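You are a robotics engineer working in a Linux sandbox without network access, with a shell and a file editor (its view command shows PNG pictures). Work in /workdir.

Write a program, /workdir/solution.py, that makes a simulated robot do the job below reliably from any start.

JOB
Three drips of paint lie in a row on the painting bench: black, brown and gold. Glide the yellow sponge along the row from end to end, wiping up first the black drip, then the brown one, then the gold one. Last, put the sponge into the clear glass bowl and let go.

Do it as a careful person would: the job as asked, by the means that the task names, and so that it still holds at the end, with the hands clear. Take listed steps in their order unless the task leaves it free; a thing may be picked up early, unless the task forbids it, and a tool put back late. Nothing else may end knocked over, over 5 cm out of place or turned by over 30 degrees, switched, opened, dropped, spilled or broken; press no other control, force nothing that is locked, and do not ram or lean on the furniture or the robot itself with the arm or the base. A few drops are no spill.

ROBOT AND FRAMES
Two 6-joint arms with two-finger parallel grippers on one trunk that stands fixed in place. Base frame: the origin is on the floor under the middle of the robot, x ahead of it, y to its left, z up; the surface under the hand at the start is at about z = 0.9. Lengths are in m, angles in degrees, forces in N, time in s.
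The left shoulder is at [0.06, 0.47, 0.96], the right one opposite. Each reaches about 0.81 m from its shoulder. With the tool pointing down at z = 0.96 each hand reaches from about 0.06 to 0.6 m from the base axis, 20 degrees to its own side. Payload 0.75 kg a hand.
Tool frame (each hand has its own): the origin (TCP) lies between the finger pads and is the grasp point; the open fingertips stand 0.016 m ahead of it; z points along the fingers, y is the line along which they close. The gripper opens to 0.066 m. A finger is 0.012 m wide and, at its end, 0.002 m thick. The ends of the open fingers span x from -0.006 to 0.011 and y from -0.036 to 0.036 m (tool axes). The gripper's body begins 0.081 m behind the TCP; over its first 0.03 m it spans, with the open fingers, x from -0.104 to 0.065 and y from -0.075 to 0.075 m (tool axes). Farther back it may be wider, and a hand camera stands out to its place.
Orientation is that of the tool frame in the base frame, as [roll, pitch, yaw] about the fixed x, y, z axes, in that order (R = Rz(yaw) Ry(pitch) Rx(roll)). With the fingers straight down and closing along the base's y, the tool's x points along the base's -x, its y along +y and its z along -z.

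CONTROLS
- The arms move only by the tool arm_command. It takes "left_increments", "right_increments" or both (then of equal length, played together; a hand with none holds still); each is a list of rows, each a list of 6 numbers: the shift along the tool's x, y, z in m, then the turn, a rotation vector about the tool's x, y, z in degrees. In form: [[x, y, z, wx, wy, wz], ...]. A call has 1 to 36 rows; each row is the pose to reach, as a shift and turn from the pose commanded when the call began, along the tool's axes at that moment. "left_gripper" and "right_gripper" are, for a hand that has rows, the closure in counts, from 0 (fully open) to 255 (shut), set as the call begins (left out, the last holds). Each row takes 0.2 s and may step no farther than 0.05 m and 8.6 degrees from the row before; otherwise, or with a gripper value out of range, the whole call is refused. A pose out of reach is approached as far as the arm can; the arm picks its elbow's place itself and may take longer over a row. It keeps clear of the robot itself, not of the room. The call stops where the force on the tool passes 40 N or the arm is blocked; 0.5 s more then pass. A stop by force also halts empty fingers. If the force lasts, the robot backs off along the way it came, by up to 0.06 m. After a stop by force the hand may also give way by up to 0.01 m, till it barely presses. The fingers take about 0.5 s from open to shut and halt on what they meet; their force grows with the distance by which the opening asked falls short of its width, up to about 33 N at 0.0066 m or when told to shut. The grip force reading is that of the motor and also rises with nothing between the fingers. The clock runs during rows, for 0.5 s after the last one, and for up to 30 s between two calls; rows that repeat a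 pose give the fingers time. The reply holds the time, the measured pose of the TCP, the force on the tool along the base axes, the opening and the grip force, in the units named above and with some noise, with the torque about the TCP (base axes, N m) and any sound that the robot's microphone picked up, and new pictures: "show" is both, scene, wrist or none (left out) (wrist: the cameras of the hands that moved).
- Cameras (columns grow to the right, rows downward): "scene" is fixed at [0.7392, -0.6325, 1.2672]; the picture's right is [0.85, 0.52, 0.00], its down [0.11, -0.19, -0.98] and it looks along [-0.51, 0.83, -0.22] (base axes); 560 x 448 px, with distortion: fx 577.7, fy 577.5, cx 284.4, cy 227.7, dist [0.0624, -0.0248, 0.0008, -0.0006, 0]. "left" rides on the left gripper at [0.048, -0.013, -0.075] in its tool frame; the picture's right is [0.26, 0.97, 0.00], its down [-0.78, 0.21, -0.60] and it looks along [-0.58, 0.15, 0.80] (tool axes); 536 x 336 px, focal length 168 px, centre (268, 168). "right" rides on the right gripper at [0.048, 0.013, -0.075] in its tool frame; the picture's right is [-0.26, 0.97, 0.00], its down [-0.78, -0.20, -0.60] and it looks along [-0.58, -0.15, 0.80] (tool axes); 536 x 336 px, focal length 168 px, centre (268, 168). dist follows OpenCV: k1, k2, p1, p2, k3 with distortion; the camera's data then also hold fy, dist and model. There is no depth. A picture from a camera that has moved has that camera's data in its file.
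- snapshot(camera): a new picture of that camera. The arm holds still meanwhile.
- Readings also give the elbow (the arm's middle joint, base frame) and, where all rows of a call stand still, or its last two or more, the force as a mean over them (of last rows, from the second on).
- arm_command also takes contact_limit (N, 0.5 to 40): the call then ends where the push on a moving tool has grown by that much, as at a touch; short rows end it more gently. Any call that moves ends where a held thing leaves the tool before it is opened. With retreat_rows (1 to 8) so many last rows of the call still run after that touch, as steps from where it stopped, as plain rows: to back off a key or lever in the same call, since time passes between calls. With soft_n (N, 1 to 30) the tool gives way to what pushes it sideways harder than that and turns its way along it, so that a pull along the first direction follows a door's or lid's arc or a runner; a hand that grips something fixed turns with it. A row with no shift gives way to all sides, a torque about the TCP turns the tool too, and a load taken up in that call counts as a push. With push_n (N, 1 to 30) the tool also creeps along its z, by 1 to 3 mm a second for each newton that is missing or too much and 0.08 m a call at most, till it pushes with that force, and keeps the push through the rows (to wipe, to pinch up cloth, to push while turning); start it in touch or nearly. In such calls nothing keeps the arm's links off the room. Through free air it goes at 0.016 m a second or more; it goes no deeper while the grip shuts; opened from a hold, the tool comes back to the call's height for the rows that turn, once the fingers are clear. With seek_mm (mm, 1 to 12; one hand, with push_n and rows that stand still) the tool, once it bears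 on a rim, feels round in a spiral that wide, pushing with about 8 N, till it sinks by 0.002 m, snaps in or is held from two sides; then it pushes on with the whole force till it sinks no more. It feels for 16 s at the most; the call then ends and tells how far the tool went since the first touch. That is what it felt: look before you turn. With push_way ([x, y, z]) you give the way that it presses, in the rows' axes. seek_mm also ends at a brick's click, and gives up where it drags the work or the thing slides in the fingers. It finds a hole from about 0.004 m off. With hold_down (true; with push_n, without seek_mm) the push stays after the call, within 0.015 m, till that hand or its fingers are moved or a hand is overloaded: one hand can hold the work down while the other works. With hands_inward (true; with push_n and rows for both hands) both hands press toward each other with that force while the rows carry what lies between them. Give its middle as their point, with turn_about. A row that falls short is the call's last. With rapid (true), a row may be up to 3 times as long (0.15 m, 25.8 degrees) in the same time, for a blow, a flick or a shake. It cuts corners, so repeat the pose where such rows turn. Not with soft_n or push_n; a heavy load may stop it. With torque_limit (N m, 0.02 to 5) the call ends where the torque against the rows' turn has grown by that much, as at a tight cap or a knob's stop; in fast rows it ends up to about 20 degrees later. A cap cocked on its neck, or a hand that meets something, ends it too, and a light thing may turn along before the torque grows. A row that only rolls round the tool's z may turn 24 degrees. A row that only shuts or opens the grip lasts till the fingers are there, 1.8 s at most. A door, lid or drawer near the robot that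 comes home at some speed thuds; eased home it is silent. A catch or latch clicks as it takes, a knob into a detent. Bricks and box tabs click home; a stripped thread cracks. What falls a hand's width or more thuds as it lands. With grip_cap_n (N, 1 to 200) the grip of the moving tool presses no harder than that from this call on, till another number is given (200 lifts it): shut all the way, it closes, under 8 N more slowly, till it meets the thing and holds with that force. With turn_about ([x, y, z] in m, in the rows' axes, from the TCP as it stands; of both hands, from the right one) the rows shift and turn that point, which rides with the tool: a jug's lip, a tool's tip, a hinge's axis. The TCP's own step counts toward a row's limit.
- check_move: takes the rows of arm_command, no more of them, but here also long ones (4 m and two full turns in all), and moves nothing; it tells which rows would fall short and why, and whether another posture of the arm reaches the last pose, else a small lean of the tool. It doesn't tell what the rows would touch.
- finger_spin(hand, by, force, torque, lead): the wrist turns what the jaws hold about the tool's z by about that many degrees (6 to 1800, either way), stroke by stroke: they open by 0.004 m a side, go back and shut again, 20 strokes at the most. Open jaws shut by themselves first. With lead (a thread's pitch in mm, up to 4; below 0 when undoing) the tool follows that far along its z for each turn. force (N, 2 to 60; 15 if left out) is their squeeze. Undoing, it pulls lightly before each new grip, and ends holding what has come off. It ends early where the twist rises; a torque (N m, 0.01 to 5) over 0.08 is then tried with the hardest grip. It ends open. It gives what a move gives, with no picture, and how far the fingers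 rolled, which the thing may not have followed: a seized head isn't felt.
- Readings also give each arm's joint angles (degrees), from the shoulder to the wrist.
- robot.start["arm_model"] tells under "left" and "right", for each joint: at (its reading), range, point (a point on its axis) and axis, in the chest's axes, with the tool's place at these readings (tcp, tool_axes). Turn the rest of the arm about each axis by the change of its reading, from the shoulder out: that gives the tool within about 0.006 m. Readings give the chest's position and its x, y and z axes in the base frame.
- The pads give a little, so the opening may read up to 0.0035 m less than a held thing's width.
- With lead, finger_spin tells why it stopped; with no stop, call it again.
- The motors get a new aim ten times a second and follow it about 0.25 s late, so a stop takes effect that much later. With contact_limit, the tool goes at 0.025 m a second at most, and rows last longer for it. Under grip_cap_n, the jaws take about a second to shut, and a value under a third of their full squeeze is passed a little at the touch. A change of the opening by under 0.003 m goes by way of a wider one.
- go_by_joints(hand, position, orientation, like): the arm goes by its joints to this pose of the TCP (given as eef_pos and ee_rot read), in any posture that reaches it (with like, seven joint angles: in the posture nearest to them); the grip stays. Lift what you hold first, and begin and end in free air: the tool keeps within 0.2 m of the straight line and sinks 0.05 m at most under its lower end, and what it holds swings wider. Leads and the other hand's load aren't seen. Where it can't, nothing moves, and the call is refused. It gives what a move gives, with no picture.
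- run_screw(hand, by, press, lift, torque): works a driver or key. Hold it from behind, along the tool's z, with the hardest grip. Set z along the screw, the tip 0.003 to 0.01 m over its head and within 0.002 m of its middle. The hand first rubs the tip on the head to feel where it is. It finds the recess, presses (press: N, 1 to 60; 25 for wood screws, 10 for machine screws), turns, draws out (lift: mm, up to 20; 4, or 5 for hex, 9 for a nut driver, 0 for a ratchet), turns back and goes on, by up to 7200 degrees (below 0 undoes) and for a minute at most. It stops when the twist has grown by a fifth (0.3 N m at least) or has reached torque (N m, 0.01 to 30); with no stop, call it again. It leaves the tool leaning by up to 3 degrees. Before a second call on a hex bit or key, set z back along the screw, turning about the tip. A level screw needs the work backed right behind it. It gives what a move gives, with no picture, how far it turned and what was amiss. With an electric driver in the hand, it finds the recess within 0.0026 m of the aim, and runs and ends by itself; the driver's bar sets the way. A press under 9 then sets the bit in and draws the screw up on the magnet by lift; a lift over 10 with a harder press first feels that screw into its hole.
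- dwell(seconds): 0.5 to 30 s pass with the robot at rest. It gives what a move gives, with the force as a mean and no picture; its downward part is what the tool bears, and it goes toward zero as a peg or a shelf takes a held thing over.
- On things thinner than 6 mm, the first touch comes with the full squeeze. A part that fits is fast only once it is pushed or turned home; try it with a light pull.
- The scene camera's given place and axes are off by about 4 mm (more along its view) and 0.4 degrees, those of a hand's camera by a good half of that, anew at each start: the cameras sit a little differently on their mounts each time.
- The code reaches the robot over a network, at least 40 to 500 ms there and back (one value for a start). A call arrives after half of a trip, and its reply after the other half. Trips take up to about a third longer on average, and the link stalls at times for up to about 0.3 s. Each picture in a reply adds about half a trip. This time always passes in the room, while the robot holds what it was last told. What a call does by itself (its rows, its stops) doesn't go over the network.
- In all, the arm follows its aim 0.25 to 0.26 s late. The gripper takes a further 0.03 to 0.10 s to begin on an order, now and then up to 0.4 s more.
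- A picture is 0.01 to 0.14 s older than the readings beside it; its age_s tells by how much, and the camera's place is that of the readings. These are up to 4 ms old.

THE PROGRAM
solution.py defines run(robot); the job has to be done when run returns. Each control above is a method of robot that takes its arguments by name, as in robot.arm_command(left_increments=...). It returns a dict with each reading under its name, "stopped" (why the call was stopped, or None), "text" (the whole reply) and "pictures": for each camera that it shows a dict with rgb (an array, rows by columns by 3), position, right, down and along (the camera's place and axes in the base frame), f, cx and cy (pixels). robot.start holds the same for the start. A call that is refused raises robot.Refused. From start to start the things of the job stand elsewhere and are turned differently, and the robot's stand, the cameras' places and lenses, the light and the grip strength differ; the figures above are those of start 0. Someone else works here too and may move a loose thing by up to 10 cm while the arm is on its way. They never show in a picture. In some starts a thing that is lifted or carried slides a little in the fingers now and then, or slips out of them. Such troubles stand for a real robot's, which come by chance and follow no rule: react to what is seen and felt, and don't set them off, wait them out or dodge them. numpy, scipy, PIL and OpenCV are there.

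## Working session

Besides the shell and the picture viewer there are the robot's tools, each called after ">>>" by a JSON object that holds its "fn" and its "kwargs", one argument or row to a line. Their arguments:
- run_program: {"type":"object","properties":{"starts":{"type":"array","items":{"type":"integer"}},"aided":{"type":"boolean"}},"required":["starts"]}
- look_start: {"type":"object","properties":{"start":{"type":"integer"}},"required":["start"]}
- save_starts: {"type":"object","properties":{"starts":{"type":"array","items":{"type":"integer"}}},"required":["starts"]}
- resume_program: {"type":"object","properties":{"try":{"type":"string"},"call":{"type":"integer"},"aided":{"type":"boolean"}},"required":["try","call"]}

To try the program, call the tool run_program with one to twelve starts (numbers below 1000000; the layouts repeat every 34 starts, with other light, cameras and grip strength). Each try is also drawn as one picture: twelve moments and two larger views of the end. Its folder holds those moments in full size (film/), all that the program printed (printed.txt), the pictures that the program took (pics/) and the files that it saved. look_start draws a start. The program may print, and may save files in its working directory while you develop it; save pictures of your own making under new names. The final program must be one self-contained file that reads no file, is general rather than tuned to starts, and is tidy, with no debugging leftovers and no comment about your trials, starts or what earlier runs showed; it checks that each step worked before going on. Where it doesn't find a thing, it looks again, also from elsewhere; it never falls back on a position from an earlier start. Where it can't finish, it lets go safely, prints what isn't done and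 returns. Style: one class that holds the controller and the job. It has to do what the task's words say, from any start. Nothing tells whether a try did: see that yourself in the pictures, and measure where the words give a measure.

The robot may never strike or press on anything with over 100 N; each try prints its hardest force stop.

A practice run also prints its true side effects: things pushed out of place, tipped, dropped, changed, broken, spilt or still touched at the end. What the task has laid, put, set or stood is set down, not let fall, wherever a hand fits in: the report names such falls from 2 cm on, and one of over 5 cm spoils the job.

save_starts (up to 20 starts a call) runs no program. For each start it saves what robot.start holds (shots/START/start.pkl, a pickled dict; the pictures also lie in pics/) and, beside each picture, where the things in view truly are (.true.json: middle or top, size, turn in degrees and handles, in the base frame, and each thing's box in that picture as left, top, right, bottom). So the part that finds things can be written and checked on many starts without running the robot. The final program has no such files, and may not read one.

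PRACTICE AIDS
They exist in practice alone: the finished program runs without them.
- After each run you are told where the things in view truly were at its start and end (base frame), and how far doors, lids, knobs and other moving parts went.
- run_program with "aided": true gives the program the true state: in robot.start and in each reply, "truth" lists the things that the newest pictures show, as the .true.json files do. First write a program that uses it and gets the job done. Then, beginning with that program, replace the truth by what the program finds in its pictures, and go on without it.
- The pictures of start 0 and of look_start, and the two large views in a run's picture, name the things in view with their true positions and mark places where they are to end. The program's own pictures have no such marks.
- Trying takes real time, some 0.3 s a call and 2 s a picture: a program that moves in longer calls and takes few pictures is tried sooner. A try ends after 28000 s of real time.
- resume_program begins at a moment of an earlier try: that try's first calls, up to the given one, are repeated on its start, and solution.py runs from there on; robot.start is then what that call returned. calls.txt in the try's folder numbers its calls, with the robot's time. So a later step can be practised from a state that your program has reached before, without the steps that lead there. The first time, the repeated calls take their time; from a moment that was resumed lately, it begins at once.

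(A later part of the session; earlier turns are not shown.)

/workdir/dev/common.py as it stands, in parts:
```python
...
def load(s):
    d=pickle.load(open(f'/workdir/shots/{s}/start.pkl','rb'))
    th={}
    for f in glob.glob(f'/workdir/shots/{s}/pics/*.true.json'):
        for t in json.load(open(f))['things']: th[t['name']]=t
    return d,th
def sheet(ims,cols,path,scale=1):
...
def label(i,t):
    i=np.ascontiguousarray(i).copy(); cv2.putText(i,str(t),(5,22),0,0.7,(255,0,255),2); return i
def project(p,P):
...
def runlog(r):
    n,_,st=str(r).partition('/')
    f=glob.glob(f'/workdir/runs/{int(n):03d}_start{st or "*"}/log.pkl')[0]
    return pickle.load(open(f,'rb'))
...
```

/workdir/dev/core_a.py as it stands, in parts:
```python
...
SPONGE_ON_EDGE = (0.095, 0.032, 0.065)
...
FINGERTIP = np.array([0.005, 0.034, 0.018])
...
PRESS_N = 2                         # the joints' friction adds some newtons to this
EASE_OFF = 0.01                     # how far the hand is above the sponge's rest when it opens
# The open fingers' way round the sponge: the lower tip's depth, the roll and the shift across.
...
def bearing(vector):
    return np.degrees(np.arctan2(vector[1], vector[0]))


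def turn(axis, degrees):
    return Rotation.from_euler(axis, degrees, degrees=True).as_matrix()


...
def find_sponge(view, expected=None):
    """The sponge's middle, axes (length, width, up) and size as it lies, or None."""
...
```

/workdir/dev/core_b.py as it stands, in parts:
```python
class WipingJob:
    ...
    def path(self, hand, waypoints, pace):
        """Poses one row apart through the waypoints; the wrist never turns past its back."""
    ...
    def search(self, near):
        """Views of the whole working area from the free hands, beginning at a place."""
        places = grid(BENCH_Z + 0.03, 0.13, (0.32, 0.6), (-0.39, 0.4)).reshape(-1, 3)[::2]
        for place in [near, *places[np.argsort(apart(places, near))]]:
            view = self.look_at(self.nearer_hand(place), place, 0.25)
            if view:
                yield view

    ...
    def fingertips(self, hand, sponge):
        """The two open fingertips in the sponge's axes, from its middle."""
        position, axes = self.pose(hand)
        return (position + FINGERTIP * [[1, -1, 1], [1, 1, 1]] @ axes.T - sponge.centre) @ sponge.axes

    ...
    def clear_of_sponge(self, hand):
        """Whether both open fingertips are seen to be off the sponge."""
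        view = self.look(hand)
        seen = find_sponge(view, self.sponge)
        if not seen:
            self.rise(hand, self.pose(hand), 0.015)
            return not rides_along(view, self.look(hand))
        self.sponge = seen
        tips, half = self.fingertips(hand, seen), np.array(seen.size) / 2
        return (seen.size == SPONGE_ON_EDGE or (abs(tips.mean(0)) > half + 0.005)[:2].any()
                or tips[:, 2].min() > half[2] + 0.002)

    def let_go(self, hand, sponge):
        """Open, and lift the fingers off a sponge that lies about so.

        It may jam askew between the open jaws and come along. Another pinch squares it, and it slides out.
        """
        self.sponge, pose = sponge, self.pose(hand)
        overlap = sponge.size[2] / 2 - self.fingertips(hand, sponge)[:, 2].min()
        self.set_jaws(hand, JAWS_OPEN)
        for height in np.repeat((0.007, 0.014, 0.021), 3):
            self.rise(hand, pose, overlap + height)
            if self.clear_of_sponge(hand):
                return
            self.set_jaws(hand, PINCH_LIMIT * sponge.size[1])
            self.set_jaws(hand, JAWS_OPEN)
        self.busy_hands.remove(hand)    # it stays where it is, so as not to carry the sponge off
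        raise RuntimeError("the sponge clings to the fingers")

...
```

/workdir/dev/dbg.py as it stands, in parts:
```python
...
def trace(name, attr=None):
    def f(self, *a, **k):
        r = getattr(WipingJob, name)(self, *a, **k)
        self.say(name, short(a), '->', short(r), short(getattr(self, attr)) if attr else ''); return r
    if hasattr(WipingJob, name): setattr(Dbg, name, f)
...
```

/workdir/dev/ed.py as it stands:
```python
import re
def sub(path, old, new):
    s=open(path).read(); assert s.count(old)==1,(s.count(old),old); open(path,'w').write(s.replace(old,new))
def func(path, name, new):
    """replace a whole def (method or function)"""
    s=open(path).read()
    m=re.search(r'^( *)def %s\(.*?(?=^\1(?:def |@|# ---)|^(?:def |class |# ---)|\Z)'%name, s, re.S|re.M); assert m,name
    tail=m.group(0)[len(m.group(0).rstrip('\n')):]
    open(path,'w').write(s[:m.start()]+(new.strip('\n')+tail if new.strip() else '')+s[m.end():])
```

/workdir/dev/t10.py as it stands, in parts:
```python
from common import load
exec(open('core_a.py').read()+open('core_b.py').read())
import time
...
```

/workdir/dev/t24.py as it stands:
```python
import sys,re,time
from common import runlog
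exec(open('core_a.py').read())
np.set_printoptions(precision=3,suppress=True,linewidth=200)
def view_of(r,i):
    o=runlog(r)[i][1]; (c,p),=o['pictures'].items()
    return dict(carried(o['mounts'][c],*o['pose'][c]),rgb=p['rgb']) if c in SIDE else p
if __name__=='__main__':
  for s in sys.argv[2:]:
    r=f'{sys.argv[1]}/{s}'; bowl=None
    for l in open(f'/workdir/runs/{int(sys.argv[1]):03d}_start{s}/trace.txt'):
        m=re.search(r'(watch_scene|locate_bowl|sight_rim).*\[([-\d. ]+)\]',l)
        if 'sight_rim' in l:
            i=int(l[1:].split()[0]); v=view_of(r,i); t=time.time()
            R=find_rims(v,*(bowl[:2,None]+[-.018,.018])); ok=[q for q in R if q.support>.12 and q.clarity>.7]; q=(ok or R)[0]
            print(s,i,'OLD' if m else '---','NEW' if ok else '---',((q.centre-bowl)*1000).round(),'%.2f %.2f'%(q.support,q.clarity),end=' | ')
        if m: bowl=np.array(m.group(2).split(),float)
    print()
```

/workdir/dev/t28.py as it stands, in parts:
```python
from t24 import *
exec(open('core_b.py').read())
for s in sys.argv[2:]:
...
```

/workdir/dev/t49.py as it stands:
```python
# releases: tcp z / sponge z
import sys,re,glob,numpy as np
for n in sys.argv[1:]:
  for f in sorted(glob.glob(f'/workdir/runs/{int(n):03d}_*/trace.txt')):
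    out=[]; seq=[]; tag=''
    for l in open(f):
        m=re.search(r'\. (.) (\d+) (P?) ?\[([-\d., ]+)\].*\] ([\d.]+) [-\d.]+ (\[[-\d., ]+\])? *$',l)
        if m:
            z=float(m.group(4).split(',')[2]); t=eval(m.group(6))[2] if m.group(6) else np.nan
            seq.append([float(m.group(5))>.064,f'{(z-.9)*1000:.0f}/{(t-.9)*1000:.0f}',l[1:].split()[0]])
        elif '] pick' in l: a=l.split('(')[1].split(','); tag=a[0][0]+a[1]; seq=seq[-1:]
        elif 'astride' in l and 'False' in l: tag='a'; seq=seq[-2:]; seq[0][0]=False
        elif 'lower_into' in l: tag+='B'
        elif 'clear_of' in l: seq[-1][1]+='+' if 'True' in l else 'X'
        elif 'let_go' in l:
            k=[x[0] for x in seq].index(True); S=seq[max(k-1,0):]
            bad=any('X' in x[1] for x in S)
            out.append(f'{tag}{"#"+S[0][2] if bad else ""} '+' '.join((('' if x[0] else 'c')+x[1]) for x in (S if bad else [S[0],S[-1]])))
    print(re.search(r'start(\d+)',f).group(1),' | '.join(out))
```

```bash
cd /workdir/dev; cat > t50.py <<'E'
from t24 import *
import glob
from common import sheet,label
ims=[]
for f in sorted(glob.glob(f'/workdir/runs/{int(sys.argv[1]):03d}_*/trace.txt')):
    s=re.search(r'start(\d+)',f).group(1); r=f'{sys.argv[1]}/{s}'; out=[]
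    for l in open(f):
        if 'clear_of' in l and 'False' in l:
            i=int(l[1:].split()[0]); v=view_of(r,i); o=runlog(r)[i][1]; h='left' if 'left' in l else 'right'
            P,A=o['pose'][h]; t=[x['centre'] for x in o['truth'] if x['name']=='sponge'][0]
            sp=find_sponge(v,Record(centre=P+.03*A[:,2],axes=turn('z',bearing(A[:,1])-90)))
            if sp:
                tips=(P+FINGERTIP*[[1,-1,1],[1,1,1]]@A.T-sp.centre)@sp.axes
                out.append(f'{i}:z{(t[2]-.9)*1000:.0f} t{np.degrees(np.arccos(sp.axes[2,2])):.0f} '+' '.join(f'{(abs(q[1])-sp.size[1]/2)*1000:.0f},{(q[2]-sp.size[2]/2)*1000:.0f}' for q in tips))
            else: out.append(f'{i}:-')
            if s in sys.argv[2:]: ims.append(label(v['rgb'][20:230,160:380],f'{s}:{i}'))
    print(s,' | '.join(out))
sheet(ims,6,'/workdir/out/a.png',1)
E
python3 t50.py 41 36 46
```

```text
36 37:z25 t11 1,-5 2,-6 | 137:z23 t8 1,3 2,-1 | 175:z43 t3 1,-19 1,-18 | 181:z41 t5 1,-18 1,-18 | 187:z42 t5 1,-17 0,-17 | 194:z46 t5 1,-16 -0,-16 | 234:z22 t12 2,1 1,-4 | 240:z16 t4 -13,1 16,5 | 286:z45 t15 0,12 1,-5 | 292:z40 t25 -10,20 7,-7 | 298:z40 t25 -9,23 6,-5 | 305:z40 t26 -13,27 9,-2 | 311:z40 t26 -11,24 8,-4 | 317:z40 t26 -15,29 11,1
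44 63:z16 t2 2,-1 1,-0 | 69:z16 t2 2,1 1,1 | 107:z26 t5 2,-3 1,1 | 177:z28 t1 2,-9 1,-9 | 217:z17 t2 2,-3 1,-5 | 265:z46 t12 0,-6 1,7 | 271:z40 t22 4,-3 -6,23 | 277:z40 t22 5,-3 -8,23 | 283:z40 t22 6,1 -8,27 | 290:z40 t22 6,1 -8,27
45 150:z22 t9 1,-3 1,3 | 229:z47 t16 1,-4 1,7
46 32:z23 t9 1,0 1,-4 | 99:z28 t13 1,2 2,-2 | 137:z24 t10 2,-2 1,2 | 245:z57 t10 1,-13 1,-5 | 251:z41 t21 7,-7 -7,14 | 257:z40 t22 8,-4 -9,18 | 263:z40 t22 9,-0 -10,22 | 269:z40 t22 10,1 -11,23
52 32:z25 t7 1,-5 2,-1 | 69:z25 t9 1,-5 2,2 | 135:z23 t10 0,7 2,-2
53 63:z34 t5 1,-5 1,-11 | 192:z34 t8 1,-5 1,-15
58 39:z22 t8 1,-4 2,5 | 76:z25 t12 1,-4 2,-2 | 82:z16 t1 2,2 1,2 | 212:z23 t8 1,-5 1,-8 | 219:z16 t1 3,-1 -1,0 | 225:z16 t1 3,-1 -0,-0
59 65:z26 t9 1,3 1,-5 | 134:z21 t6 1,2 2,-1 | 240:z46 t14 1,10 -0,-7 | 246:z41 t15 -2,16 3,-1 | 252:z40 t14 -2,14 2,-4
```

View /workdir/out/a.png

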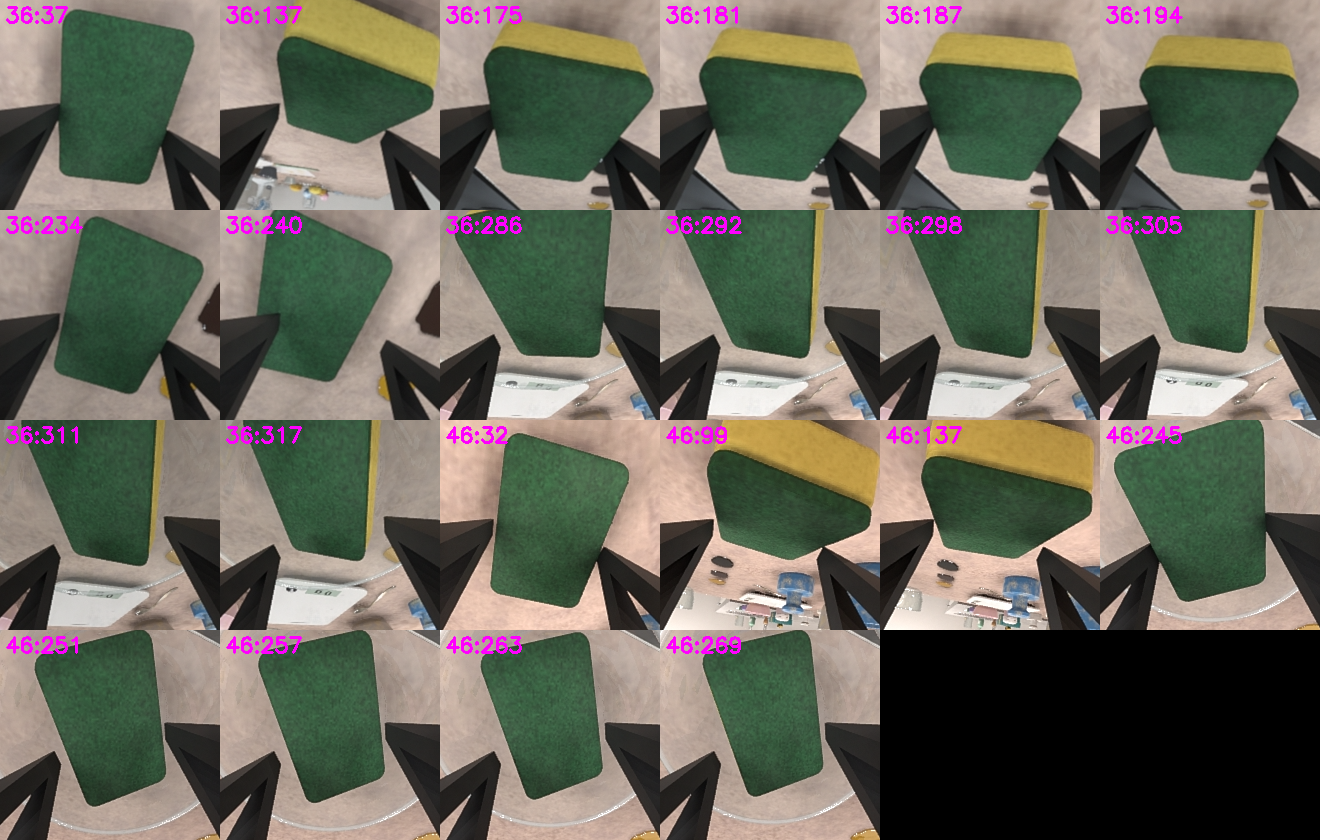

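```bash
cd /workdir/dev; cat > /tmp/e.py <<'E'
import sys,re; sys.path.insert(0,'.')
from ed import *
A,B='core_a.py','core_b.py'
sub(A,"EASE_OFF = 0.01                     #","EASE_OFF = 0.015                    #")
sub(B,'''        tips, half = self.fingertips(hand, seen), np.array(seen.size) / 2
        return (seen.size == SPONGE_ON_EDGE or (abs(tips.mean(0)) > half + 0.005)[:2].any()
                or tips[:, 2].min() > half[2] + 0.002)
''','''        gaps = abs(self.fingertips(hand, seen)) - np.array(seen.size) / 2
        return (gaps > [0.008, 0.0035, 0.002]).any(1).all()
''')
sub(B,"np.repeat((0.007, 0.014, 0.021), 3)","np.linspace(0.009, 0.024, 16)")
E
python3 /tmp/e.py; cat core_a.py core_b.py dbg.py > ../solution.py
```

```text
(no output)
```

>>> {"fn": "run_program", "kwargs": {
  "starts": [52,60,61,62,63,64,65,66,67,68,70,73],
  "aided": true
}}

```text
start 52: the program ran to its end; ended at 188 s after 143 calls; force stops 0; side effects: none; picture: runs/042_start52/film.png
truly, at the start (base frame, m): sponge middle [0.345, 0.217, 0.916]; glass test bowl middle [0.361, -0.349, 0.94], turned 76.0 degrees; mint green paintbrush middle [0.587, 0.505, 0.904], turned -12.0 degrees; kitchen scale tare button middle [0.564, -0.325, 0.919], slid to -0.0 (shut 0.0, open 0.002)
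truly, at the end (base frame, m): sponge middle [0.363, -0.352, 0.937]; glass test bowl middle [0.361, -0.349, 0.94], turned 76.0 degrees; mint green paintbrush middle [0.587, 0.505, 0.904], turned -12.0 degrees; kitchen scale tare button middle [0.564, -0.325, 0.919], slid to -0.0 (shut 0.0, open 0.002); pink weighing bowl middle [0.65, -0.455, 0.926], turned -90.0 degrees; shower steamer middle [0.63, -0.625, 0.921], turned -90.0 degrees
truly, parts that move: kitchen scale tare button slides from 0 (shut) to 2 (open) mm: -0 at the start, -0 to -0 on the way, -0 at the end; turntable plate turns from 0 (shut) to 360 (open) degrees: 0 at the start, 0 to 0 on the way, 0 at the end; dial turns from 0 (shut) to 355 (open) degrees: 0 at the start, 0 to 0 on the way, 0 at the end

start 60: the program ran to its end; ended at 145 s after 136 calls; force stops 0; side effects: none; picture: runs/042_start60/film.png
truly, at the start (base frame, m): sponge middle [0.537, 0.265, 0.916]; glass test bowl middle [0.449, -0.395, 0.94], turned 83.0 degrees; mint green paintbrush middle [0.637, 0.555, 0.904], turned -12.0 degrees
truly, at the end (base frame, m): sponge middle [0.452, -0.398, 0.94]; glass test bowl middle [0.451, -0.398, 0.94], turned 82.0 degrees; mint green paintbrush middle [0.637, 0.555, 0.904], turned -12.0 degrees; kitchen scale tare button middle [0.614, -0.275, 0.919], slid to -0.0 (shut 0.0, open 0.002)
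truly, parts that move: kitchen scale tare button slides from 0 (shut) to 2 (open) mm: -0 at the start, -0 to -0 on the way, -0 at the end; turntable plate turns from 0 (shut) to 360 (open) degrees: 0 at the start, 0 to 0 on the way, 0 at the end; dial turns from 0 (shut) to 355 (open) degrees: 0 at the start, 0 to 0 on the way, 0 at the end

start 61: the program ran to its end; ended at 97 s after 92 calls; force stops 0; side effects: none; picture: runs/042_start61/film.png
truly, at the start (base frame, m): sponge middle [0.389, 0.401, 0.916]; glass test bowl middle [0.392, -0.234, 0.94], turned 37.0 degrees; blue mould plunger middle [0.59, 0.205, 0.932], turned -90.0 degrees; shower steamer middle [0.63, -0.5, 0.921], turned -90.0 degrees; shower steamer middle [0.63, -0.425, 0.921], turned -90.0 degrees; blue mould sleeve middle [0.65, 0.31, 0.937], turned -90.0 degrees
truly, at the end (base frame, m): sponge middle [0.392, -0.234, 0.941]; glass test bowl middle [0.392, -0.234, 0.94], turned 37.0 degrees; shower steamer middle [0.63, -0.5, 0.921], turned -90.0 degrees; shower steamer middle [0.63, -0.425, 0.921], turned -90.0 degrees
truly, parts that move: kitchen scale tare button slides from 0 (shut) to 2 (open) mm: -0 at the start, -0 to -0 on the way, -0 at the end; dial turns from 0 (shut) to 355 (open) degrees: 0 at the start, 0 to 0 on the way, 0 at the end

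start 62: the program ran to its end; ended at 112 s after 93 calls; force stops 0; side effects: none; picture: runs/042_start62/film.png
truly, at the start (base frame, m): sponge middle [0.383, 0.255, 0.916]; glass test bowl middle [0.423, -0.287, 0.94], turned -18.0 degrees; kitchen scale tare button middle [0.614, -0.175, 0.919], slid to -0.0 (shut 0.0, open 0.002)
truly, at the end (base frame, m): sponge middle [0.423, -0.287, 0.941]; glass test bowl middle [0.423, -0.287, 0.94], turned -18.0 degrees
truly, parts that move: kitchen scale tare button slides from 0 (shut) to 2 (open) mm: -0 at the start, -0 to -0 on the way, -0 at the end; dial turns from 0 (shut) to 355 (open) degrees: 0 at the start, 0 to 0 on the way, 0 at the end

start 63: the program ran to its end; ended at 138 s after 102 calls; force stops 0; side effects: none; picture: runs/042_start63/film.png
truly, at the start (base frame, m): sponge middle [0.331, 0.168, 0.916]; glass test bowl middle [0.304, -0.222, 0.94], turned 6.0 degrees; blue mould plunger middle [0.59, 0.105, 0.932], turned -90.0 degrees; kitchen scale tare button middle [0.564, -0.225, 0.919], slid to -0.0 (shut 0.0, open 0.002)
truly, at the end (base frame, m): sponge middle [0.304, -0.222, 0.941]; glass test bowl middle [0.304, -0.222, 0.94], turned 6.0 degrees; mint green paintbrush middle [0.587, 0.605, 0.904], turned -12.0 degrees; shower steamer middle [0.63, -0.525, 0.921], turned -90.0 degrees; shower steamer middle [0.63, -0.6, 0.921], turned -90.0 degrees; kitchen scale tare button middle [0.564, -0.225, 0.919], slid to -0.0 (shut 0.0, open 0.002); pink weighing bowl middle [0.65, -0.355, 0.926], turned -90.0 degrees
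truly, parts that move: kitchen scale tare button slides from 0 (shut) to 2 (open) mm: -0 at the start, -0 to -0 on the way, -0 at the end

start 64: the program ran to its end; ended at 106 s after 92 calls; force stops 0; side effects: none; picture: runs/042_start64/film.png
truly, at the start (base frame, m): sponge middle [0.474, 0.342, 0.916]; glass test bowl middle [0.349, -0.206, 0.94], turned -12.0 degrees; shower steamer middle [0.63, -0.475, 0.921], turned -90.0 degrees; blue mould plunger middle [0.59, 0.155, 0.932], turned -90.0 degrees; shower steamer middle [0.63, -0.55, 0.921], turned -90.0 degrees
truly, at the end (base frame, m): sponge middle [0.349, -0.206, 0.941]; glass test bowl middle [0.349, -0.206, 0.94], turned -12.0 degrees; shower steamer middle [0.63, -0.475, 0.921], turned -90.0 degrees; shower steamer middle [0.63, -0.55, 0.921], turned -90.0 degrees
truly, parts that move: turntable plate turns from 0 (shut) to 360 (open) degrees: 0 at the start, 0 to 0 on the way, 0 at the end; kitchen scale tare button slides from 0 (shut) to 2 (open) mm: -0 at the start, -0 to -0 on the way, -0 at the end; dial turns from 0 (shut) to 355 (open) degrees: 0 at the start, 0 to 0 on the way, 0 at the end

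start 65: the program ran to its end; ended at 94 s after 89 calls; force stops 0; side effects: none; picture: runs/042_start65/film.png
truly, at the start (base frame, m): sponge middle [0.353, 0.324, 0.916]; glass test bowl middle [0.326, -0.168, 0.94], turned 169.0 degrees; blue mould plunger middle [0.59, 0.155, 0.932], turned -90.0 degrees; shower steamer middle [0.63, -0.475, 0.921], turned -90.0 degrees; shower steamer middle [0.63, -0.55, 0.921], turned -90.0 degrees; blue mould sleeve middle [0.65, 0.26, 0.937], turned -90.0 degrees
truly, at the end (base frame, m): sponge middle [0.327, -0.167, 0.941]; glass test bowl middle [0.326, -0.168, 0.94], turned 169.0 degrees; shower steamer middle [0.63, -0.475, 0.921], turned -90.0 degrees; shower steamer middle [0.63, -0.55, 0.921], turned -90.0 degrees
truly, parts that move: kitchen scale tare button slides from 0 (shut) to 2 (open) mm: -0 at the start, -0 to -0 on the way, -0 at the end; dial turns from 0 (shut) to 355 (open) degrees: 0 at the start, 0 to 0 on the way, 0 at the end

start 66: the program ran to its end; ended at 137 s after 115 calls; force stops 0; side effects: none; picture: runs/042_start66/film.png
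truly, at the start (base frame, m): sponge middle [0.394, 0.269, 0.916]; glass test bowl middle [0.383, -0.32, 0.94], turned 20.0 degrees; blue mould plunger middle [0.59, 0.055, 0.932], turned -90.0 degrees; kitchen scale tare button middle [0.564, -0.275, 0.919], slid to -0.0 (shut 0.0, open 0.002); blue mould sleeve middle [0.65, 0.16, 0.937], turned -90.0 degrees
truly, at the end (base frame, m): sponge middle [0.383, -0.322, 0.942]; glass test bowl middle [0.383, -0.32, 0.94], turned 20.0 degrees; kitchen scale tare button middle [0.564, -0.275, 0.919], slid to -0.0 (shut 0.0, open 0.002); shower steamer middle [0.63, -0.575, 0.921], turned -90.0 degrees; pink weighing bowl middle [0.65, -0.405, 0.926], turned -90.0 degrees
truly, parts that move: kitchen scale tare button slides from 0 (shut) to 2 (open) mm: -0 at the start, -0 to -0 on the way, -0 at the end; turntable plate turns from 0 (shut) to 360 (open) degrees: 0 at the start, 0 to 0 on the way, 0 at the end; dial turns from 0 (shut) to 355 (open) degrees: 0 at the start, 0 to 0 on the way, 0 at the end

start 67: the program ran to its end; ended at 134 s after 107 calls; force stops 0; side effects: none; picture: runs/042_start67/film.png
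truly, at the start (base frame, m): sponge middle [0.41, 0.269, 0.916]; glass test bowl middle [0.424, -0.3, 0.94], turned 88.0 degrees; blue mould plunger middle [0.59, 0.105, 0.932], turned -90.0 degrees; kitchen scale tare button middle [0.564, -0.225, 0.919], slid to -0.0 (shut 0.0, open 0.002); teaspoon middle [0.605, -0.035, 0.907], turned -6.0 degrees
truly, at the end (base frame, m): sponge middle [0.425, -0.3, 0.94]; glass test bowl middle [0.424, -0.3, 0.94], turned 88.0 degrees; mint green paintbrush middle [0.587, 0.605, 0.904], turned -12.0 degrees; shower steamer middle [0.63, -0.525, 0.921], turned -90.0 degrees; shower steamer middle [0.63, -0.6, 0.921], turned -90.0 degrees; kitchen scale tare button middle [0.564, -0.225, 0.919], slid to -0.0 (shut 0.0, open 0.002); pink weighing bowl middle [0.65, -0.355, 0.926], turned -90.0 degrees
truly, parts that move: kitchen scale tare button slides from 0 (shut) to 2 (open) mm: -0 at the start, -0 to -0 on the way, -0 at the end; turntable plate turns from 0 (shut) to 360 (open) degrees: 0 at the start, 0 to 0 on the way, 0 at the end; dial turns from 0 (shut) to 355 (open) degrees: 0 at the start, 0 to 0 on the way, 0 at the end

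start 68: the program ran to its end; ended at 114 s after 107 calls; force stops 0; side effects: none; picture: runs/042_start68/film.png
truly, at the start (base frame, m): sponge middle [0.462, 0.218, 0.916]; glass test bowl middle [0.307, -0.183, 0.94], turned 100.0 degrees; kitchen scale tare button middle [0.564, -0.225, 0.919], slid to -0.0 (shut 0.0, open 0.002); blue mould plunger middle [0.59, 0.105, 0.932], turned -90.0 degrees; teaspoon middle [0.605, -0.035, 0.907], turned -6.0 degrees
truly, at the end (base frame, m): sponge middle [0.31, -0.183, 0.94]; glass test bowl middle [0.307, -0.183, 0.94], turned 100.0 degrees; shower steamer middle [0.63, -0.525, 0.921], turned -90.0 degrees; shower steamer middle [0.63, -0.6, 0.921], turned -90.0 degrees; kitchen scale tare button middle [0.564, -0.225, 0.919], slid to -0.0 (shut 0.0, open 0.002); pink weighing bowl middle [0.65, -0.355, 0.926], turned -90.0 degrees
truly, parts that move: kitchen scale tare button slides from 0 (shut) to 2 (open) mm: -0 at the start, -0 to -0 on the way, -0 at the end; dial turns from 0 (shut) to 355 (open) degrees: 0 at the start, 0 to 0 on the way, 0 at the end

start 70: the program ran to its end; ended at 105 s after 90 calls; force stops 0; side effects: none; picture: runs/042_start70/film.png
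truly, at the start (base frame, m): sponge middle [0.49, 0.38, 0.916]; glass test bowl middle [0.43, -0.193, 0.94], turned 24.0 degrees; blue mould plunger middle [0.64, 0.155, 0.932], turned -90.0 degrees; kitchen scale tare button middle [0.614, -0.175, 0.919], slid to -0.0 (shut 0.0, open 0.002)
truly, at the end (base frame, m): sponge middle [0.43, -0.194, 0.941]; glass test bowl middle [0.43, -0.193, 0.94], turned 24.0 degrees
truly, parts that move: kitchen scale tare button slides from 0 (shut) to 2 (open) mm: -0 at the start, -0 to -0 on the way, -0 at the end; turntable plate turns from 0 (shut) to 360 (open) degrees: 0 at the start, 0 to 0 on the way, 0 at the end; dial turns from 0 (shut) to 355 (open) degrees: 0 at the start, 0 to 0 on the way, 0 at the end

start 73: the program ran to its end; ended at 113 s after 93 calls; force stops 0; side effects: none; picture: runs/042_start73/film.png
truly, at the start (base frame, m): sponge middle [0.589, 0.321, 0.916]; glass test bowl middle [0.471, -0.233, 0.94], turned -39.0 degrees
truly, at the end (base frame, m): sponge middle [0.473, -0.233, 0.94]; glass test bowl middle [0.471, -0.233, 0.94], turned -39.0 degrees
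truly, parts that move: turntable plate turns from 0 (shut) to 360 (open) degrees: 0 at the start, 0 to 0 on the way, 0 at the end; kitchen scale tare button slides from 0 (shut) to 2 (open) mm: -0 at the start, -0 to -0 on the way, -0 at the end; dial turns from 0 (shut) to 355 (open) degrees: 0 at the start, 0 to 0 on the way, 0 at the end
```

```bash
cd /workdir/dev; python3 t49.py 42; python3 t41.py 42
```

```text
52 l0 c49/29 64/16+ | r50#80 c32/29 32/16 42/18X c46/16 46/16 47/16+ | r0B#127 c70/52 68/45 83/42X c85/37 86/37 84/37+
60 l0 c48/30 59/16+ | r50 c36/32 50/16+ | r0B#119 c69/49 69/42 81/50X c84/51 85/40 79/40 84/40+
61 l30 c44/27 59/16+ | r0B c70/53 85/41+
62 l35 c39/26 53/16+ | r0B c74/55 86/41+
63 l45 c37/28 49/16+ | r0B c70/54 83/41+
64 l35 c51/27 64/16+ | r0B c71/52 87/41+
65 l40 c48/30 63/16+ | r0B c73/56 83/41+
66 l50#43 c37/27 37/16 55/20X c60/23 61/23 58/21X c56/21 57/16 61/16 58/16+ | r0B#98 c67/53 67/41 79/43 85/46X c89/42 89/42 85/42+
67 l45 c40/30 56/16+ | r0B#90 c73/54 71/44 80/43 86/48X c88/40 89/40 86/40+
68 l50 c42/29 55/16+ | r0B#84 c68/50 68/42 81/44X c84/40 85/40 80/40 84/40X c85/40 86/40 82/40+
70 l35 c54/29 66/16+ | r0B c71/55 83/41+
73 l40 c44/25 57/16+ | r0B c68/56 84/41+
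52: l0_+ r50_G-20^0+C r0B0+oI
60: l0_+ r50_G-13_+C r0B0+oI
61: l30_G-8_+C r0B+oI
62: l35_G-7_+C r0B+oI
63:o l45^G-6^+oC r0B+oI
64: l35_G-4^+C r0B+oI
65: l40_G-3^+C r0B+oI
66: l50^G-8_00+C r0B0+oI
67:o l45_G-9_+C r0B0+oI
68: l50_G-5^+C r0B00+oI
70: l35_G-2^+C r0B+oI
73: l40_G-15_+C r0B+oI
```

>>> {"fn": "run_program", "kwargs": {
  "starts": [1001,2204,3307,4410,15513,26616,37719,48822,159925,261028,372131,983234]
}}

```text
start 1001: the program ran to its end; ended at 158 s after 129 calls; force stops 0; side effects: none; picture: runs/043_start1001/film.png
truly, at the start (base frame, m): sponge middle [0.372, 0.213, 0.916]; glass test bowl middle [0.435, -0.377, 0.94], turned -111.0 degrees; kitchen scale tare button middle [0.614, -0.275, 0.919], slid to -0.0 (shut 0.0, open 0.002); mint green paintbrush middle [0.637, 0.555, 0.904], turned -12.0 degrees
truly, at the end (base frame, m): sponge middle [0.435, -0.377, 0.942]; glass test bowl middle [0.435, -0.377, 0.94], turned -111.0 degrees; kitchen scale tare button middle [0.614, -0.275, 0.919], slid to -0.0 (shut 0.0, open 0.002)
truly, parts that move: kitchen scale tare button slides from 0 (shut) to 2 (open) mm: -0 at the start, -0 to -0 on the way, -0 at the end; dial turns from 0 (shut) to 355 (open) degrees: 0 at the start, 0 to 0 on the way, 0 at the end

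start 2204: the program ran to its end; ended at 155 s after 123 calls; force stops 0; side effects: none; picture: runs/043_start2204/film.png
truly, at the start (base frame, m): sponge middle [0.383, 0.255, 0.916]; glass test bowl middle [0.423, -0.287, 0.94], turned -18.0 degrees; blue mould plunger middle [0.64, 0.155, 0.932], turned -90.0 degrees; kitchen scale tare button middle [0.614, -0.175, 0.919], slid to -0.0 (shut 0.0, open 0.002)
truly, at the end (base frame, m): sponge middle [0.423, -0.287, 0.942]; glass test bowl middle [0.423, -0.287, 0.94], turned -18.0 degrees
truly, parts that move: kitchen scale tare button slides from 0 (shut) to 2 (open) mm: -0 at the start, -0 to -0 on the way, -0 at the end; dial turns from 0 (shut) to 355 (open) degrees: 0 at the start, 0 to 0 on the way, 0 at the end

start 3307: the program ran to its end; ended at 127 s after 107 calls; force stops 0; side effects: none; picture: runs/043_start3307/film.png
truly, at the start (base frame, m): sponge middle [0.285, 0.113, 0.916]; glass test bowl middle [0.331, -0.284, 0.94], turned 150.0 degrees; kitchen scale tare button middle [0.564, -0.275, 0.919], slid to -0.0 (shut 0.0, open 0.002); mint green paintbrush middle [0.587, 0.555, 0.904], turned -12.0 degrees; teaspoon middle [0.605, -0.085, 0.907], turned -6.0 degrees; kitchen scale middle [0.65, -0.22, 0.909], turned -90.0 degrees; blue mould plunger middle [0.59, 0.055, 0.932], turned -90.0 degrees
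truly, at the end (base frame, m): sponge middle [0.332, -0.286, 0.94]; glass test bowl middle [0.331, -0.284, 0.94], turned 150.0 degrees; mint green paintbrush middle [0.587, 0.555, 0.904], turned -12.0 degrees; kitchen scale tare button middle [0.564, -0.275, 0.919], slid to -0.0 (shut 0.0, open 0.002); shower steamer middle [0.63, -0.575, 0.921], turned -90.0 degrees; pink weighing bowl middle [0.65, -0.405, 0.926], turned -90.0 degrees; shower steamer middle [0.63, -0.65, 0.921], turned -90.0 degrees
truly, parts that move: kitchen scale tare button slides from 0 (shut) to 2 (open) mm: -0 at the start, -0 to -0 on the way, -0 at the end; dial turns from 0 (shut) to 355 (open) degrees: 0 at the start, 0 to 0 on the way, 0 at the end

start 4410: the program ran to its end; ended at 167 s after 126 calls; force stops 0; side effects: none; picture: runs/043_start4410/film.png
truly, at the start (base frame, m): sponge middle [0.381, 0.256, 0.916]; glass test bowl middle [0.422, -0.335, 0.94], turned -152.0 degrees; kitchen scale tare button middle [0.564, -0.275, 0.919], slid to -0.0 (shut 0.0, open 0.002); mint green paintbrush middle [0.587, 0.555, 0.904], turned -12.0 degrees
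truly, at the end (base frame, m): sponge middle [0.422, -0.336, 0.939]; glass test bowl middle [0.422, -0.335, 0.94], turned -152.0 degrees; kitchen scale tare button middle [0.564, -0.275, 0.919], slid to -0.0 (shut 0.0, open 0.002); shower steamer middle [0.63, -0.575, 0.921], turned -90.0 degrees; pink weighing bowl middle [0.65, -0.405, 0.926], turned -90.0 degrees; shower steamer middle [0.63, -0.65, 0.921], turned -90.0 degrees
truly, parts that move: kitchen scale tare button slides from 0 (shut) to 2 (open) mm: -0 at the start, -0 to -0 on the way, -0 at the end; turntable plate turns from 0 (shut) to 360 (open) degrees: 0 at the start, 0 to 0 on the way, 0 at the end; dial turns from 0 (shut) to 355 (open) degrees: 0 at the start, 0 to 0 on the way, 0 at the end

start 15513: the program ran to its end; ended at 108 s after 94 calls; force stops 0; side effects: none; picture: runs/043_start15513/film.png
truly, at the start (base frame, m): sponge middle [0.285, 0.113, 0.916]; glass test bowl middle [0.331, -0.284, 0.94], turned 150.0 degrees; kitchen scale tare button middle [0.564, -0.275, 0.919], slid to -0.0 (shut 0.0, open 0.002); mint green paintbrush middle [0.587, 0.555, 0.904], turned -12.0 degrees; teaspoon middle [0.605, -0.085, 0.907], turned -6.0 degrees; kitchen scale middle [0.65, -0.22, 0.909], turned -90.0 degrees
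truly, at the end (base frame, m): sponge middle [0.33, -0.284, 0.94]; glass test bowl middle [0.331, -0.284, 0.94], turned 149.0 degrees; mint green paintbrush middle [0.587, 0.555, 0.904], turned -12.0 degrees; kitchen scale tare button middle [0.564, -0.275, 0.919], slid to -0.0 (shut 0.0, open 0.002); shower steamer middle [0.63, -0.575, 0.921], turned -90.0 degrees; pink weighing bowl middle [0.65, -0.405, 0.926], turned -90.0 degrees; shower steamer middle [0.63, -0.65, 0.921], turned -90.0 degrees
truly, parts that move: kitchen scale tare button slides from 0 (shut) to 2 (open) mm: -0 at the start, -0 to -0 on the way, -0 at the end; dial turns from 0 (shut) to 355 (open) degrees: 0 at the start, 0 to 0 on the way, 0 at the end

start 26616: the program ran to its end; ended at 107 s after 93 calls; force stops 0; side effects: none; picture: runs/043_start26616/film.png
truly, at the start (base frame, m): sponge middle [0.383, 0.255, 0.916]; glass test bowl middle [0.423, -0.287, 0.94], turned -18.0 degrees; kitchen scale tare button middle [0.614, -0.175, 0.919], slid to -0.0 (shut 0.0, open 0.002); blue mould plunger middle [0.64, 0.155, 0.932], turned -90.0 degrees
truly, at the end (base frame, m): sponge middle [0.424, -0.288, 0.939]; glass test bowl middle [0.423, -0.287, 0.94], turned -18.0 degrees
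truly, parts that move: kitchen scale tare button slides from 0 (shut) to 2 (open) mm: -0 at the start, -0 to -0 on the way, -0 at the end; dial turns from 0 (shut) to 355 (open) degrees: 0 at the start, 0 to 0 on the way, 0 at the end

start 37719: the program ran to its end; ended at 115 s after 102 calls; force stops 0; side effects: none; picture: runs/043_start37719/film.png
truly, at the start (base frame, m): sponge middle [0.373, 0.339, 0.916]; glass test bowl middle [0.313, -0.235, 0.94], turned 97.0 degrees; shower steamer middle [0.63, -0.475, 0.921], turned -90.0 degrees; shower steamer middle [0.63, -0.55, 0.921], turned -90.0 degrees; blue mould plunger middle [0.59, 0.155, 0.932], turned -90.0 degrees
truly, at the end (base frame, m): sponge middle [0.313, -0.234, 0.942]; glass test bowl middle [0.313, -0.235, 0.94], turned 97.0 degrees; shower steamer middle [0.63, -0.475, 0.921], turned -90.0 degrees; shower steamer middle [0.63, -0.55, 0.921], turned -90.0 degrees
truly, parts that move: kitchen scale tare button slides from 0 (shut) to 2 (open) mm: -0 at the start, -0 to -0 on the way, -0 at the end; dial turns from 0 (shut) to 355 (open) degrees: 0 at the start, 0 to 0 on the way, 0 at the end

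start 48822: the program ran to its end; ended at 152 s after 133 calls; force stops 0; side effects: none; picture: runs/043_start48822/film.png
truly, at the start (base frame, m): sponge middle [0.394, 0.269, 0.916]; glass test bowl middle [0.383, -0.32, 0.94], turned 20.0 degrees; blue mould plunger middle [0.59, 0.055, 0.932], turned -90.0 degrees; kitchen scale tare button middle [0.564, -0.275, 0.919], slid to -0.0 (shut 0.0, open 0.002); blue mould sleeve middle [0.65, 0.16, 0.937], turned -90.0 degrees
truly, at the end (base frame, m): sponge middle [0.382, -0.32, 0.941]; glass test bowl middle [0.383, -0.32, 0.94], turned 20.0 degrees; mint green paintbrush middle [0.587, 0.555, 0.904], turned -12.0 degrees; kitchen scale tare button middle [0.564, -0.275, 0.919], slid to -0.0 (shut 0.0, open 0.002); shower steamer middle [0.63, -0.575, 0.921], turned -90.0 degrees; pink weighing bowl middle [0.65, -0.405, 0.926], turned -90.0 degrees
truly, parts that move: kitchen scale tare button slides from 0 (shut) to 2 (open) mm: -0 at the start, -0 to -0 on the way, -0 at the end; turntable plate turns from 0 (shut) to 360 (open) degrees: 0 at the start, 0 to 0 on the way, 0 at the end; dial turns from 0 (shut) to 355 (open) degrees: 0 at the start, 0 to 0 on the way, 0 at the end

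start 159925: the program ran to its end; ended at 146 s after 96 calls; force stops 0; side effects: none; picture: runs/043_start159925/film.png
truly, at the start (base frame, m): sponge middle [0.469, 0.351, 0.916]; glass test bowl middle [0.495, -0.31, 0.94], turned 83.0 degrees; shower steamer middle [0.68, -0.475, 0.921], turned -90.0 degrees; blue mould plunger middle [0.64, 0.155, 0.932], turned -90.0 degrees
truly, at the end (base frame, m): sponge middle [0.495, -0.31, 0.941]; glass test bowl middle [0.495, -0.31, 0.94], turned 83.0 degrees
truly, parts that move: turntable plate turns from 0 (shut) to 360 (open) degrees: 0 at the start, 0 to 0 on the way, 0 at the end; kitchen scale tare button slides from 0 (shut) to 2 (open) mm: -0 at the start, -0 to -0 on the way, -0 at the end; dial turns from 0 (shut) to 355 (open) degrees: 0 at the start, 0 to 0 on the way, 0 at the end

start 261028: the program ran to its end; ended at 123 s after 101 calls; force stops 0; side effects: none; picture: runs/043_start261028/film.png
truly, at the start (base frame, m): sponge middle [0.375, 0.096, 0.916]; glass test bowl middle [0.487, -0.303, 0.94], turned -101.0 degrees; blue mould plunger middle [0.64, 0.105, 0.932], turned -90.0 degrees; kitchen scale tare button middle [0.614, -0.225, 0.919], slid to -0.0 (shut 0.0, open 0.002)
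truly, at the end (base frame, m): sponge middle [0.486, -0.301, 0.94]; glass test bowl middle [0.487, -0.303, 0.94], turned -101.0 degrees; mint green paintbrush middle [0.637, 0.605, 0.904], turned -12.0 degrees
truly, parts that move: kitchen scale tare button slides from 0 (shut) to 2 (open) mm: -0 at the start, -0 to -0 on the way, -0 at the end; turntable plate turns from 0 (shut) to 360 (open) degrees: 0 at the start, 0 to 0 on the way, 0 at the end; dial turns from 0 (shut) to 355 (open) degrees: 0 at the start, 0 to 0 on the way, 0 at the end

start 372131: the program ran to its end; ended at 165 s after 115 calls; force stops 0; side effects: none; picture: runs/043_start372131/film.png
truly, at the start (base frame, m): sponge middle [0.339, 0.24, 0.916]; glass test bowl middle [0.433, -0.32, 0.94], turned 168.0 degrees; blue mould plunger middle [0.59, 0.105, 0.932], turned -90.0 degrees; kitchen scale tare button middle [0.564, -0.225, 0.919], slid to -0.0 (shut 0.0, open 0.002)
truly, at the end (base frame, m): sponge middle [0.432, -0.32, 0.942]; glass test bowl middle [0.433, -0.32, 0.94], turned 168.0 degrees; mint green paintbrush middle [0.587, 0.605, 0.904], turned -12.0 degrees; shower steamer middle [0.63, -0.525, 0.921], turned -90.0 degrees; kitchen scale tare button middle [0.564, -0.225, 0.919], slid to -0.0 (shut 0.0, open 0.002); shower steamer middle [0.63, -0.6, 0.921], turned -90.0 degrees; pink weighing bowl middle [0.65, -0.355, 0.926], turned -90.0 degrees
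truly, parts that move: kitchen scale tare button slides from 0 (shut) to 2 (open) mm: -0 at the start, -0 to -0 on the way, -0 at the end; dial turns from 0 (shut) to 355 (open) degrees: 0 at the start, 0 to 0 on the way, 0 at the end

start 983234: the program ran to its end; ended at 119 s after 99 calls; force stops 0; side effects: none; picture: runs/043_start983234/film.png
truly, at the start (base frame, m): sponge middle [0.329, 0.201, 0.916]; glass test bowl middle [0.353, -0.124, 0.94], turned -84.0 degrees; shower steamer middle [0.63, -0.5, 0.921], turned -90.0 degrees; shower steamer middle [0.63, -0.425, 0.921], turned -90.0 degrees; blue mould plunger middle [0.59, 0.205, 0.932], turned -90.0 degrees
truly, at the end (base frame, m): sponge middle [0.358, -0.123, 0.939]; glass test bowl middle [0.355, -0.121, 0.94], turned -84.0 degrees; shower steamer middle [0.63, -0.5, 0.921], turned -90.0 degrees; shower steamer middle [0.63, -0.425, 0.921], turned -90.0 degrees
truly, parts that move: kitchen scale tare button slides from 0 (shut) to 2 (open) mm: -0 at the start, -0 to -0 on the way, -0 at the end; turntable plate turns from 0 (shut) to 360 (open) degrees: 0 at the start, 0 to 0 on the way, 0 at the end; dial turns from 0 (shut) to 355 (open) degrees: 0 at the start, 0 to 0 on the way, 0 at the end
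```

```bash
cd /workdir/dev; cp core_a.py core_a.v6; cp core_b.py core_b.v6; python3 t41.py 43; ls ../runs/043_start1001/film
```

```text
1001: l0_0+ r50_G-4_+C r0B+oI
15513: r45_G6^+C r0B+oI
159925: l40_G-7_+C r0B+oI
2204: l0_+ l45_G-7_+C r0B+oI
261028: l45^G-8_+C r0B0+oI
26616: l35_G-8_+C r0B+oI
3307: r45_G5^0+C r0B0+oI
372131:o l45^G-15_0+oC r0B+oI
37719: l35_G-19_+C r0B0+oI
4410: l50_G0^0000+C r0B+oI
48822: l0_0+ r45_G-6_+C r0B+oI
983234: l30_G-0_+C r20B0+oI
00_0s.png
01_16s.png
02_28s.png
03_46s.png
04_60s.png
05_76s.png
06_81s.png
07_98s.png
08_111s.png
09_128s.png
10_142s.png
11_158s.png
```

```bash
cd /workdir/dev; ls ../runs/043_start1001/pics | head -8; cat > t51.py <<'E'
# before/after crops of the row from the film
import sys,glob,re,json,numpy as np,cv2
from common import sheet,label,project
ims=[]
for d in sorted(glob.glob(f'/workdir/runs/{int(sys.argv[1]):03d}_*')):
    F=sorted(glob.glob(d+'/film/*.png')); cam=json.load(open(sorted(f for f in glob.glob(d+'/pics/*scene.json'))[0]))
    a,b=[cv2.imread(f)[...,::-1] for f in (F[0],F[-1])]
    if not ims: print(a.shape,cam)
E
python3 t51.py 43
```

```text
000_left.json
000_left.png
000_right.json
000_right.png
000_scene.json
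000_scene.png
007_left.json
007_left.png
(400, 640, 3) {'position': [0.8521, 0.7801, 1.354], 'right': [-0.791, 0.6118, 0.0], 'down': [0.1701, 0.22, -0.9606], 'along': [-0.5877, -0.7598, -0.2781], 'f': 552.1, 'cx': 284.4, 'cy': 227.7, 'fy': 551.9, 'dist': [0.0624, -0.0248, 0.0008, -0.0006, 0], 'model': 'radial', 'age_s': 0.023}
(400, 640, 3) {'position': [0.9544, 0.6092, 1.3053], 'right': [-0.5956, 0.8033, 0.0], 'down': [0.1707, 0.1266, -0.9772], 'along': [-0.7849, -0.582, -0.2125], 'f': 490.8, 'cx': 284.4, 'cy': 227.7, 'fy': 490.7, 'dist': [0.0624, -0.0248, 0.0008, -0.0006, 0], 'model': 'radial', 'age_s': 0.104}
(400, 640, 3) {'position': [0.9381, 0.6903, 1.2867], 'right': [-0.7461, 0.6658, 0.0], 'down': [0.1798, 0.2014, -0.9629], 'along': [-0.6411, -0.7184, -0.27], 'f': 549.1, 'cx': 284.4, 'cy': 227.7, 'fy': 548.9, 'dist': [0.0624, -0.0248, 0.0008, -0.0006, 0], 'model': 'radial', 'age_s': 0.1}
(400, 640, 3) {'position': [0.8872, -0.5919, 1.4253], 'right': [0.67, 0.7424, 0.0], 'down': [0.3574, -0.3226, -0.8765], 'along': [-0.6507, 0.5872, -0.4815], 'f': 571.8, 'cx': 284.4, 'cy': 227.7, 'fy': 571.6, 'dist': [0.0624, -0.0248, 0.0008, -0.0006, 0], 'model': 'radial', 'age_s': 0.106}
(400, 640, 3) {'position': [0.7553, -0.7835, 1.3408], 'right': [0.8583, 0.5131, 0.0], 'down': [0.1841, -0.308, -0.9334], 'along': [-0.4789, 0.8011, -0.3589], 'f': 535.9, 'cx': 284.4, 'cy': 227.7, 'fy': 535.7, 'dist': [0.0624, -0.0248, 0.0008, -0.0006, 0], 'model': 'radial', 'age_s': 0.087}
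(400, 640, 3) {'position': [0.8496, 0.5941, 1.3607], 'right': [-0.7378, 0.675, 0.0], 'down': [0.2322, 0.2537, -0.939], 'along': [-0.6338, -0.6928, -0.3439], 'f': 565.1, 'cx': 284.4, 'cy': 227.7, 'fy': 564.9, 'dist': [0.0624, -0.0248, 0.0008, -0.0006, 0], 'model': 'radial', 'age_s': 0.059}
(400, 640, 3) {'position': [1.0054, 0.5068, 1.3709], 'right': [-0.4911, 0.8711, 0.0], 'down': [0.2506, 0.1413, -0.9577], 'along': [-0.8343, -0.4703, -0.2877], 'f': 461.7, 'cx': 284.4, 'cy': 227.7, 'fy': 461.5, 'dist': [0.0624, -0.0248, 0.0008, -0.0006, 0], 'model': 'radial', 'age_s': 0.023}
(400, 640, 3) {'position': [0.5836, -0.8668, 1.2553], 'right': [0.9283, 0.3719, 0.0], 'down': [0.0805, -0.201, -0.9763], 'along': [-0.3631, 0.9062, -0.2166], 'f': 529.0, 'cx': 284.4, 'cy': 227.7, 'fy': 528.8, 'dist': [0.0624, -0.0248, 0.0008, -0.0006, 0], 'model': 'radial', 'age_s': 0.1}
(400, 640, 3) {'position': [0.7363, 0.7376, 1.2488], 'right': [-0.7987, 0.6017, 0.0], 'down': [0.1442, 0.1914, -0.9709], 'along': [-0.5842, -0.7754, -0.2396], 'f': 561.7, 'cx': 284.4, 'cy': 227.7, 'fy': 561.4, 'dist': [0.0624, -0.0248, 0.0008, -0.0006, 0], 'model': 'radial', 'age_s': 0.114}
(400, 640, 3) {'position': [1.0102, -0.5125, 1.4934], 'right': [0.5577, 0.83, 0.0], 'down': [0.4326, -0.2906, -0.8535], 'along': [-0.7084, 0.476, -0.5211], 'f': 591.3, 'cx': 284.4, 'cy': 227.7, 'fy': 591.1, 'dist': [0.0624, -0.0248, 0.0008, -0.0006, 0], 'model': 'radial', 'age_s': 0.06}
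(400, 640, 3) {'position': [0.6437, 1.0589, 1.496], 'right': [-0.9638, 0.2666, 0.0], 'down': [0.0972, 0.3515, -0.9311], 'along': [-0.2482, -0.8974, -0.3647], 'f': 601.1, 'cx': 284.4, 'cy': 227.7, 'fy': 600.9, 'dist': [0.0624, -0.0248, 0.0008, -0.0006, 0], 'model': 'radial', 'age_s': 0.037}
(400, 640, 3) {'position': [0.8408, -0.7275, 1.2365], 'right': [0.723, 0.6908, 0.0], 'down': [0.0922, -0.0965, -0.991], 'along': [-0.6847, 0.7165, -0.1335], 'f': 583.3, 'cx': 284.4, 'cy': 227.7, 'fy': 583.1, 'dist': [0.0624, -0.0248, 0.0008, -0.0006, 0], 'model': 'radial', 'age_s': 0.039}
```

```bash
cd /workdir/dev; cat > t51.py <<'E'
# before/after top views of the row, from the scene pictures
import sys,glob,re,json,numpy as np,cv2
from common import sheet,label,project
ims=[]
for d in sorted(glob.glob(f'/workdir/runs/{int(sys.argv[1]):03d}_*')):
    F=sorted(glob.glob(d+'/film/*.png')); cam={k:np.array(v) for k,v in json.load(open(d+'/pics/000_scene.json')).items()}
    uv=project(cam,[[x,y,.9] for x in (.33,.52) for y in (-.33,.25)]); c=uv.mean(0); 
    for f in (F[0],F[-1]):
        im=cv2.imread(f)[...,::-1][:,70:570]; im=cv2.resize(im,(560,448),interpolation=cv2.INTER_CUBIC)
        x0=int(np.clip(c[0]-160,0,240)); y0=int(np.clip(c[1]-95,0,448-170))
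        ims.append(label(im[y0:y0+170,x0:x0+320],d.split('start')[1] if f==F[0] else ''))
sheet(ims,4,'/workdir/out/a.png',1.15)
E
python3 t51.py 43
```

```text
(no output)
```

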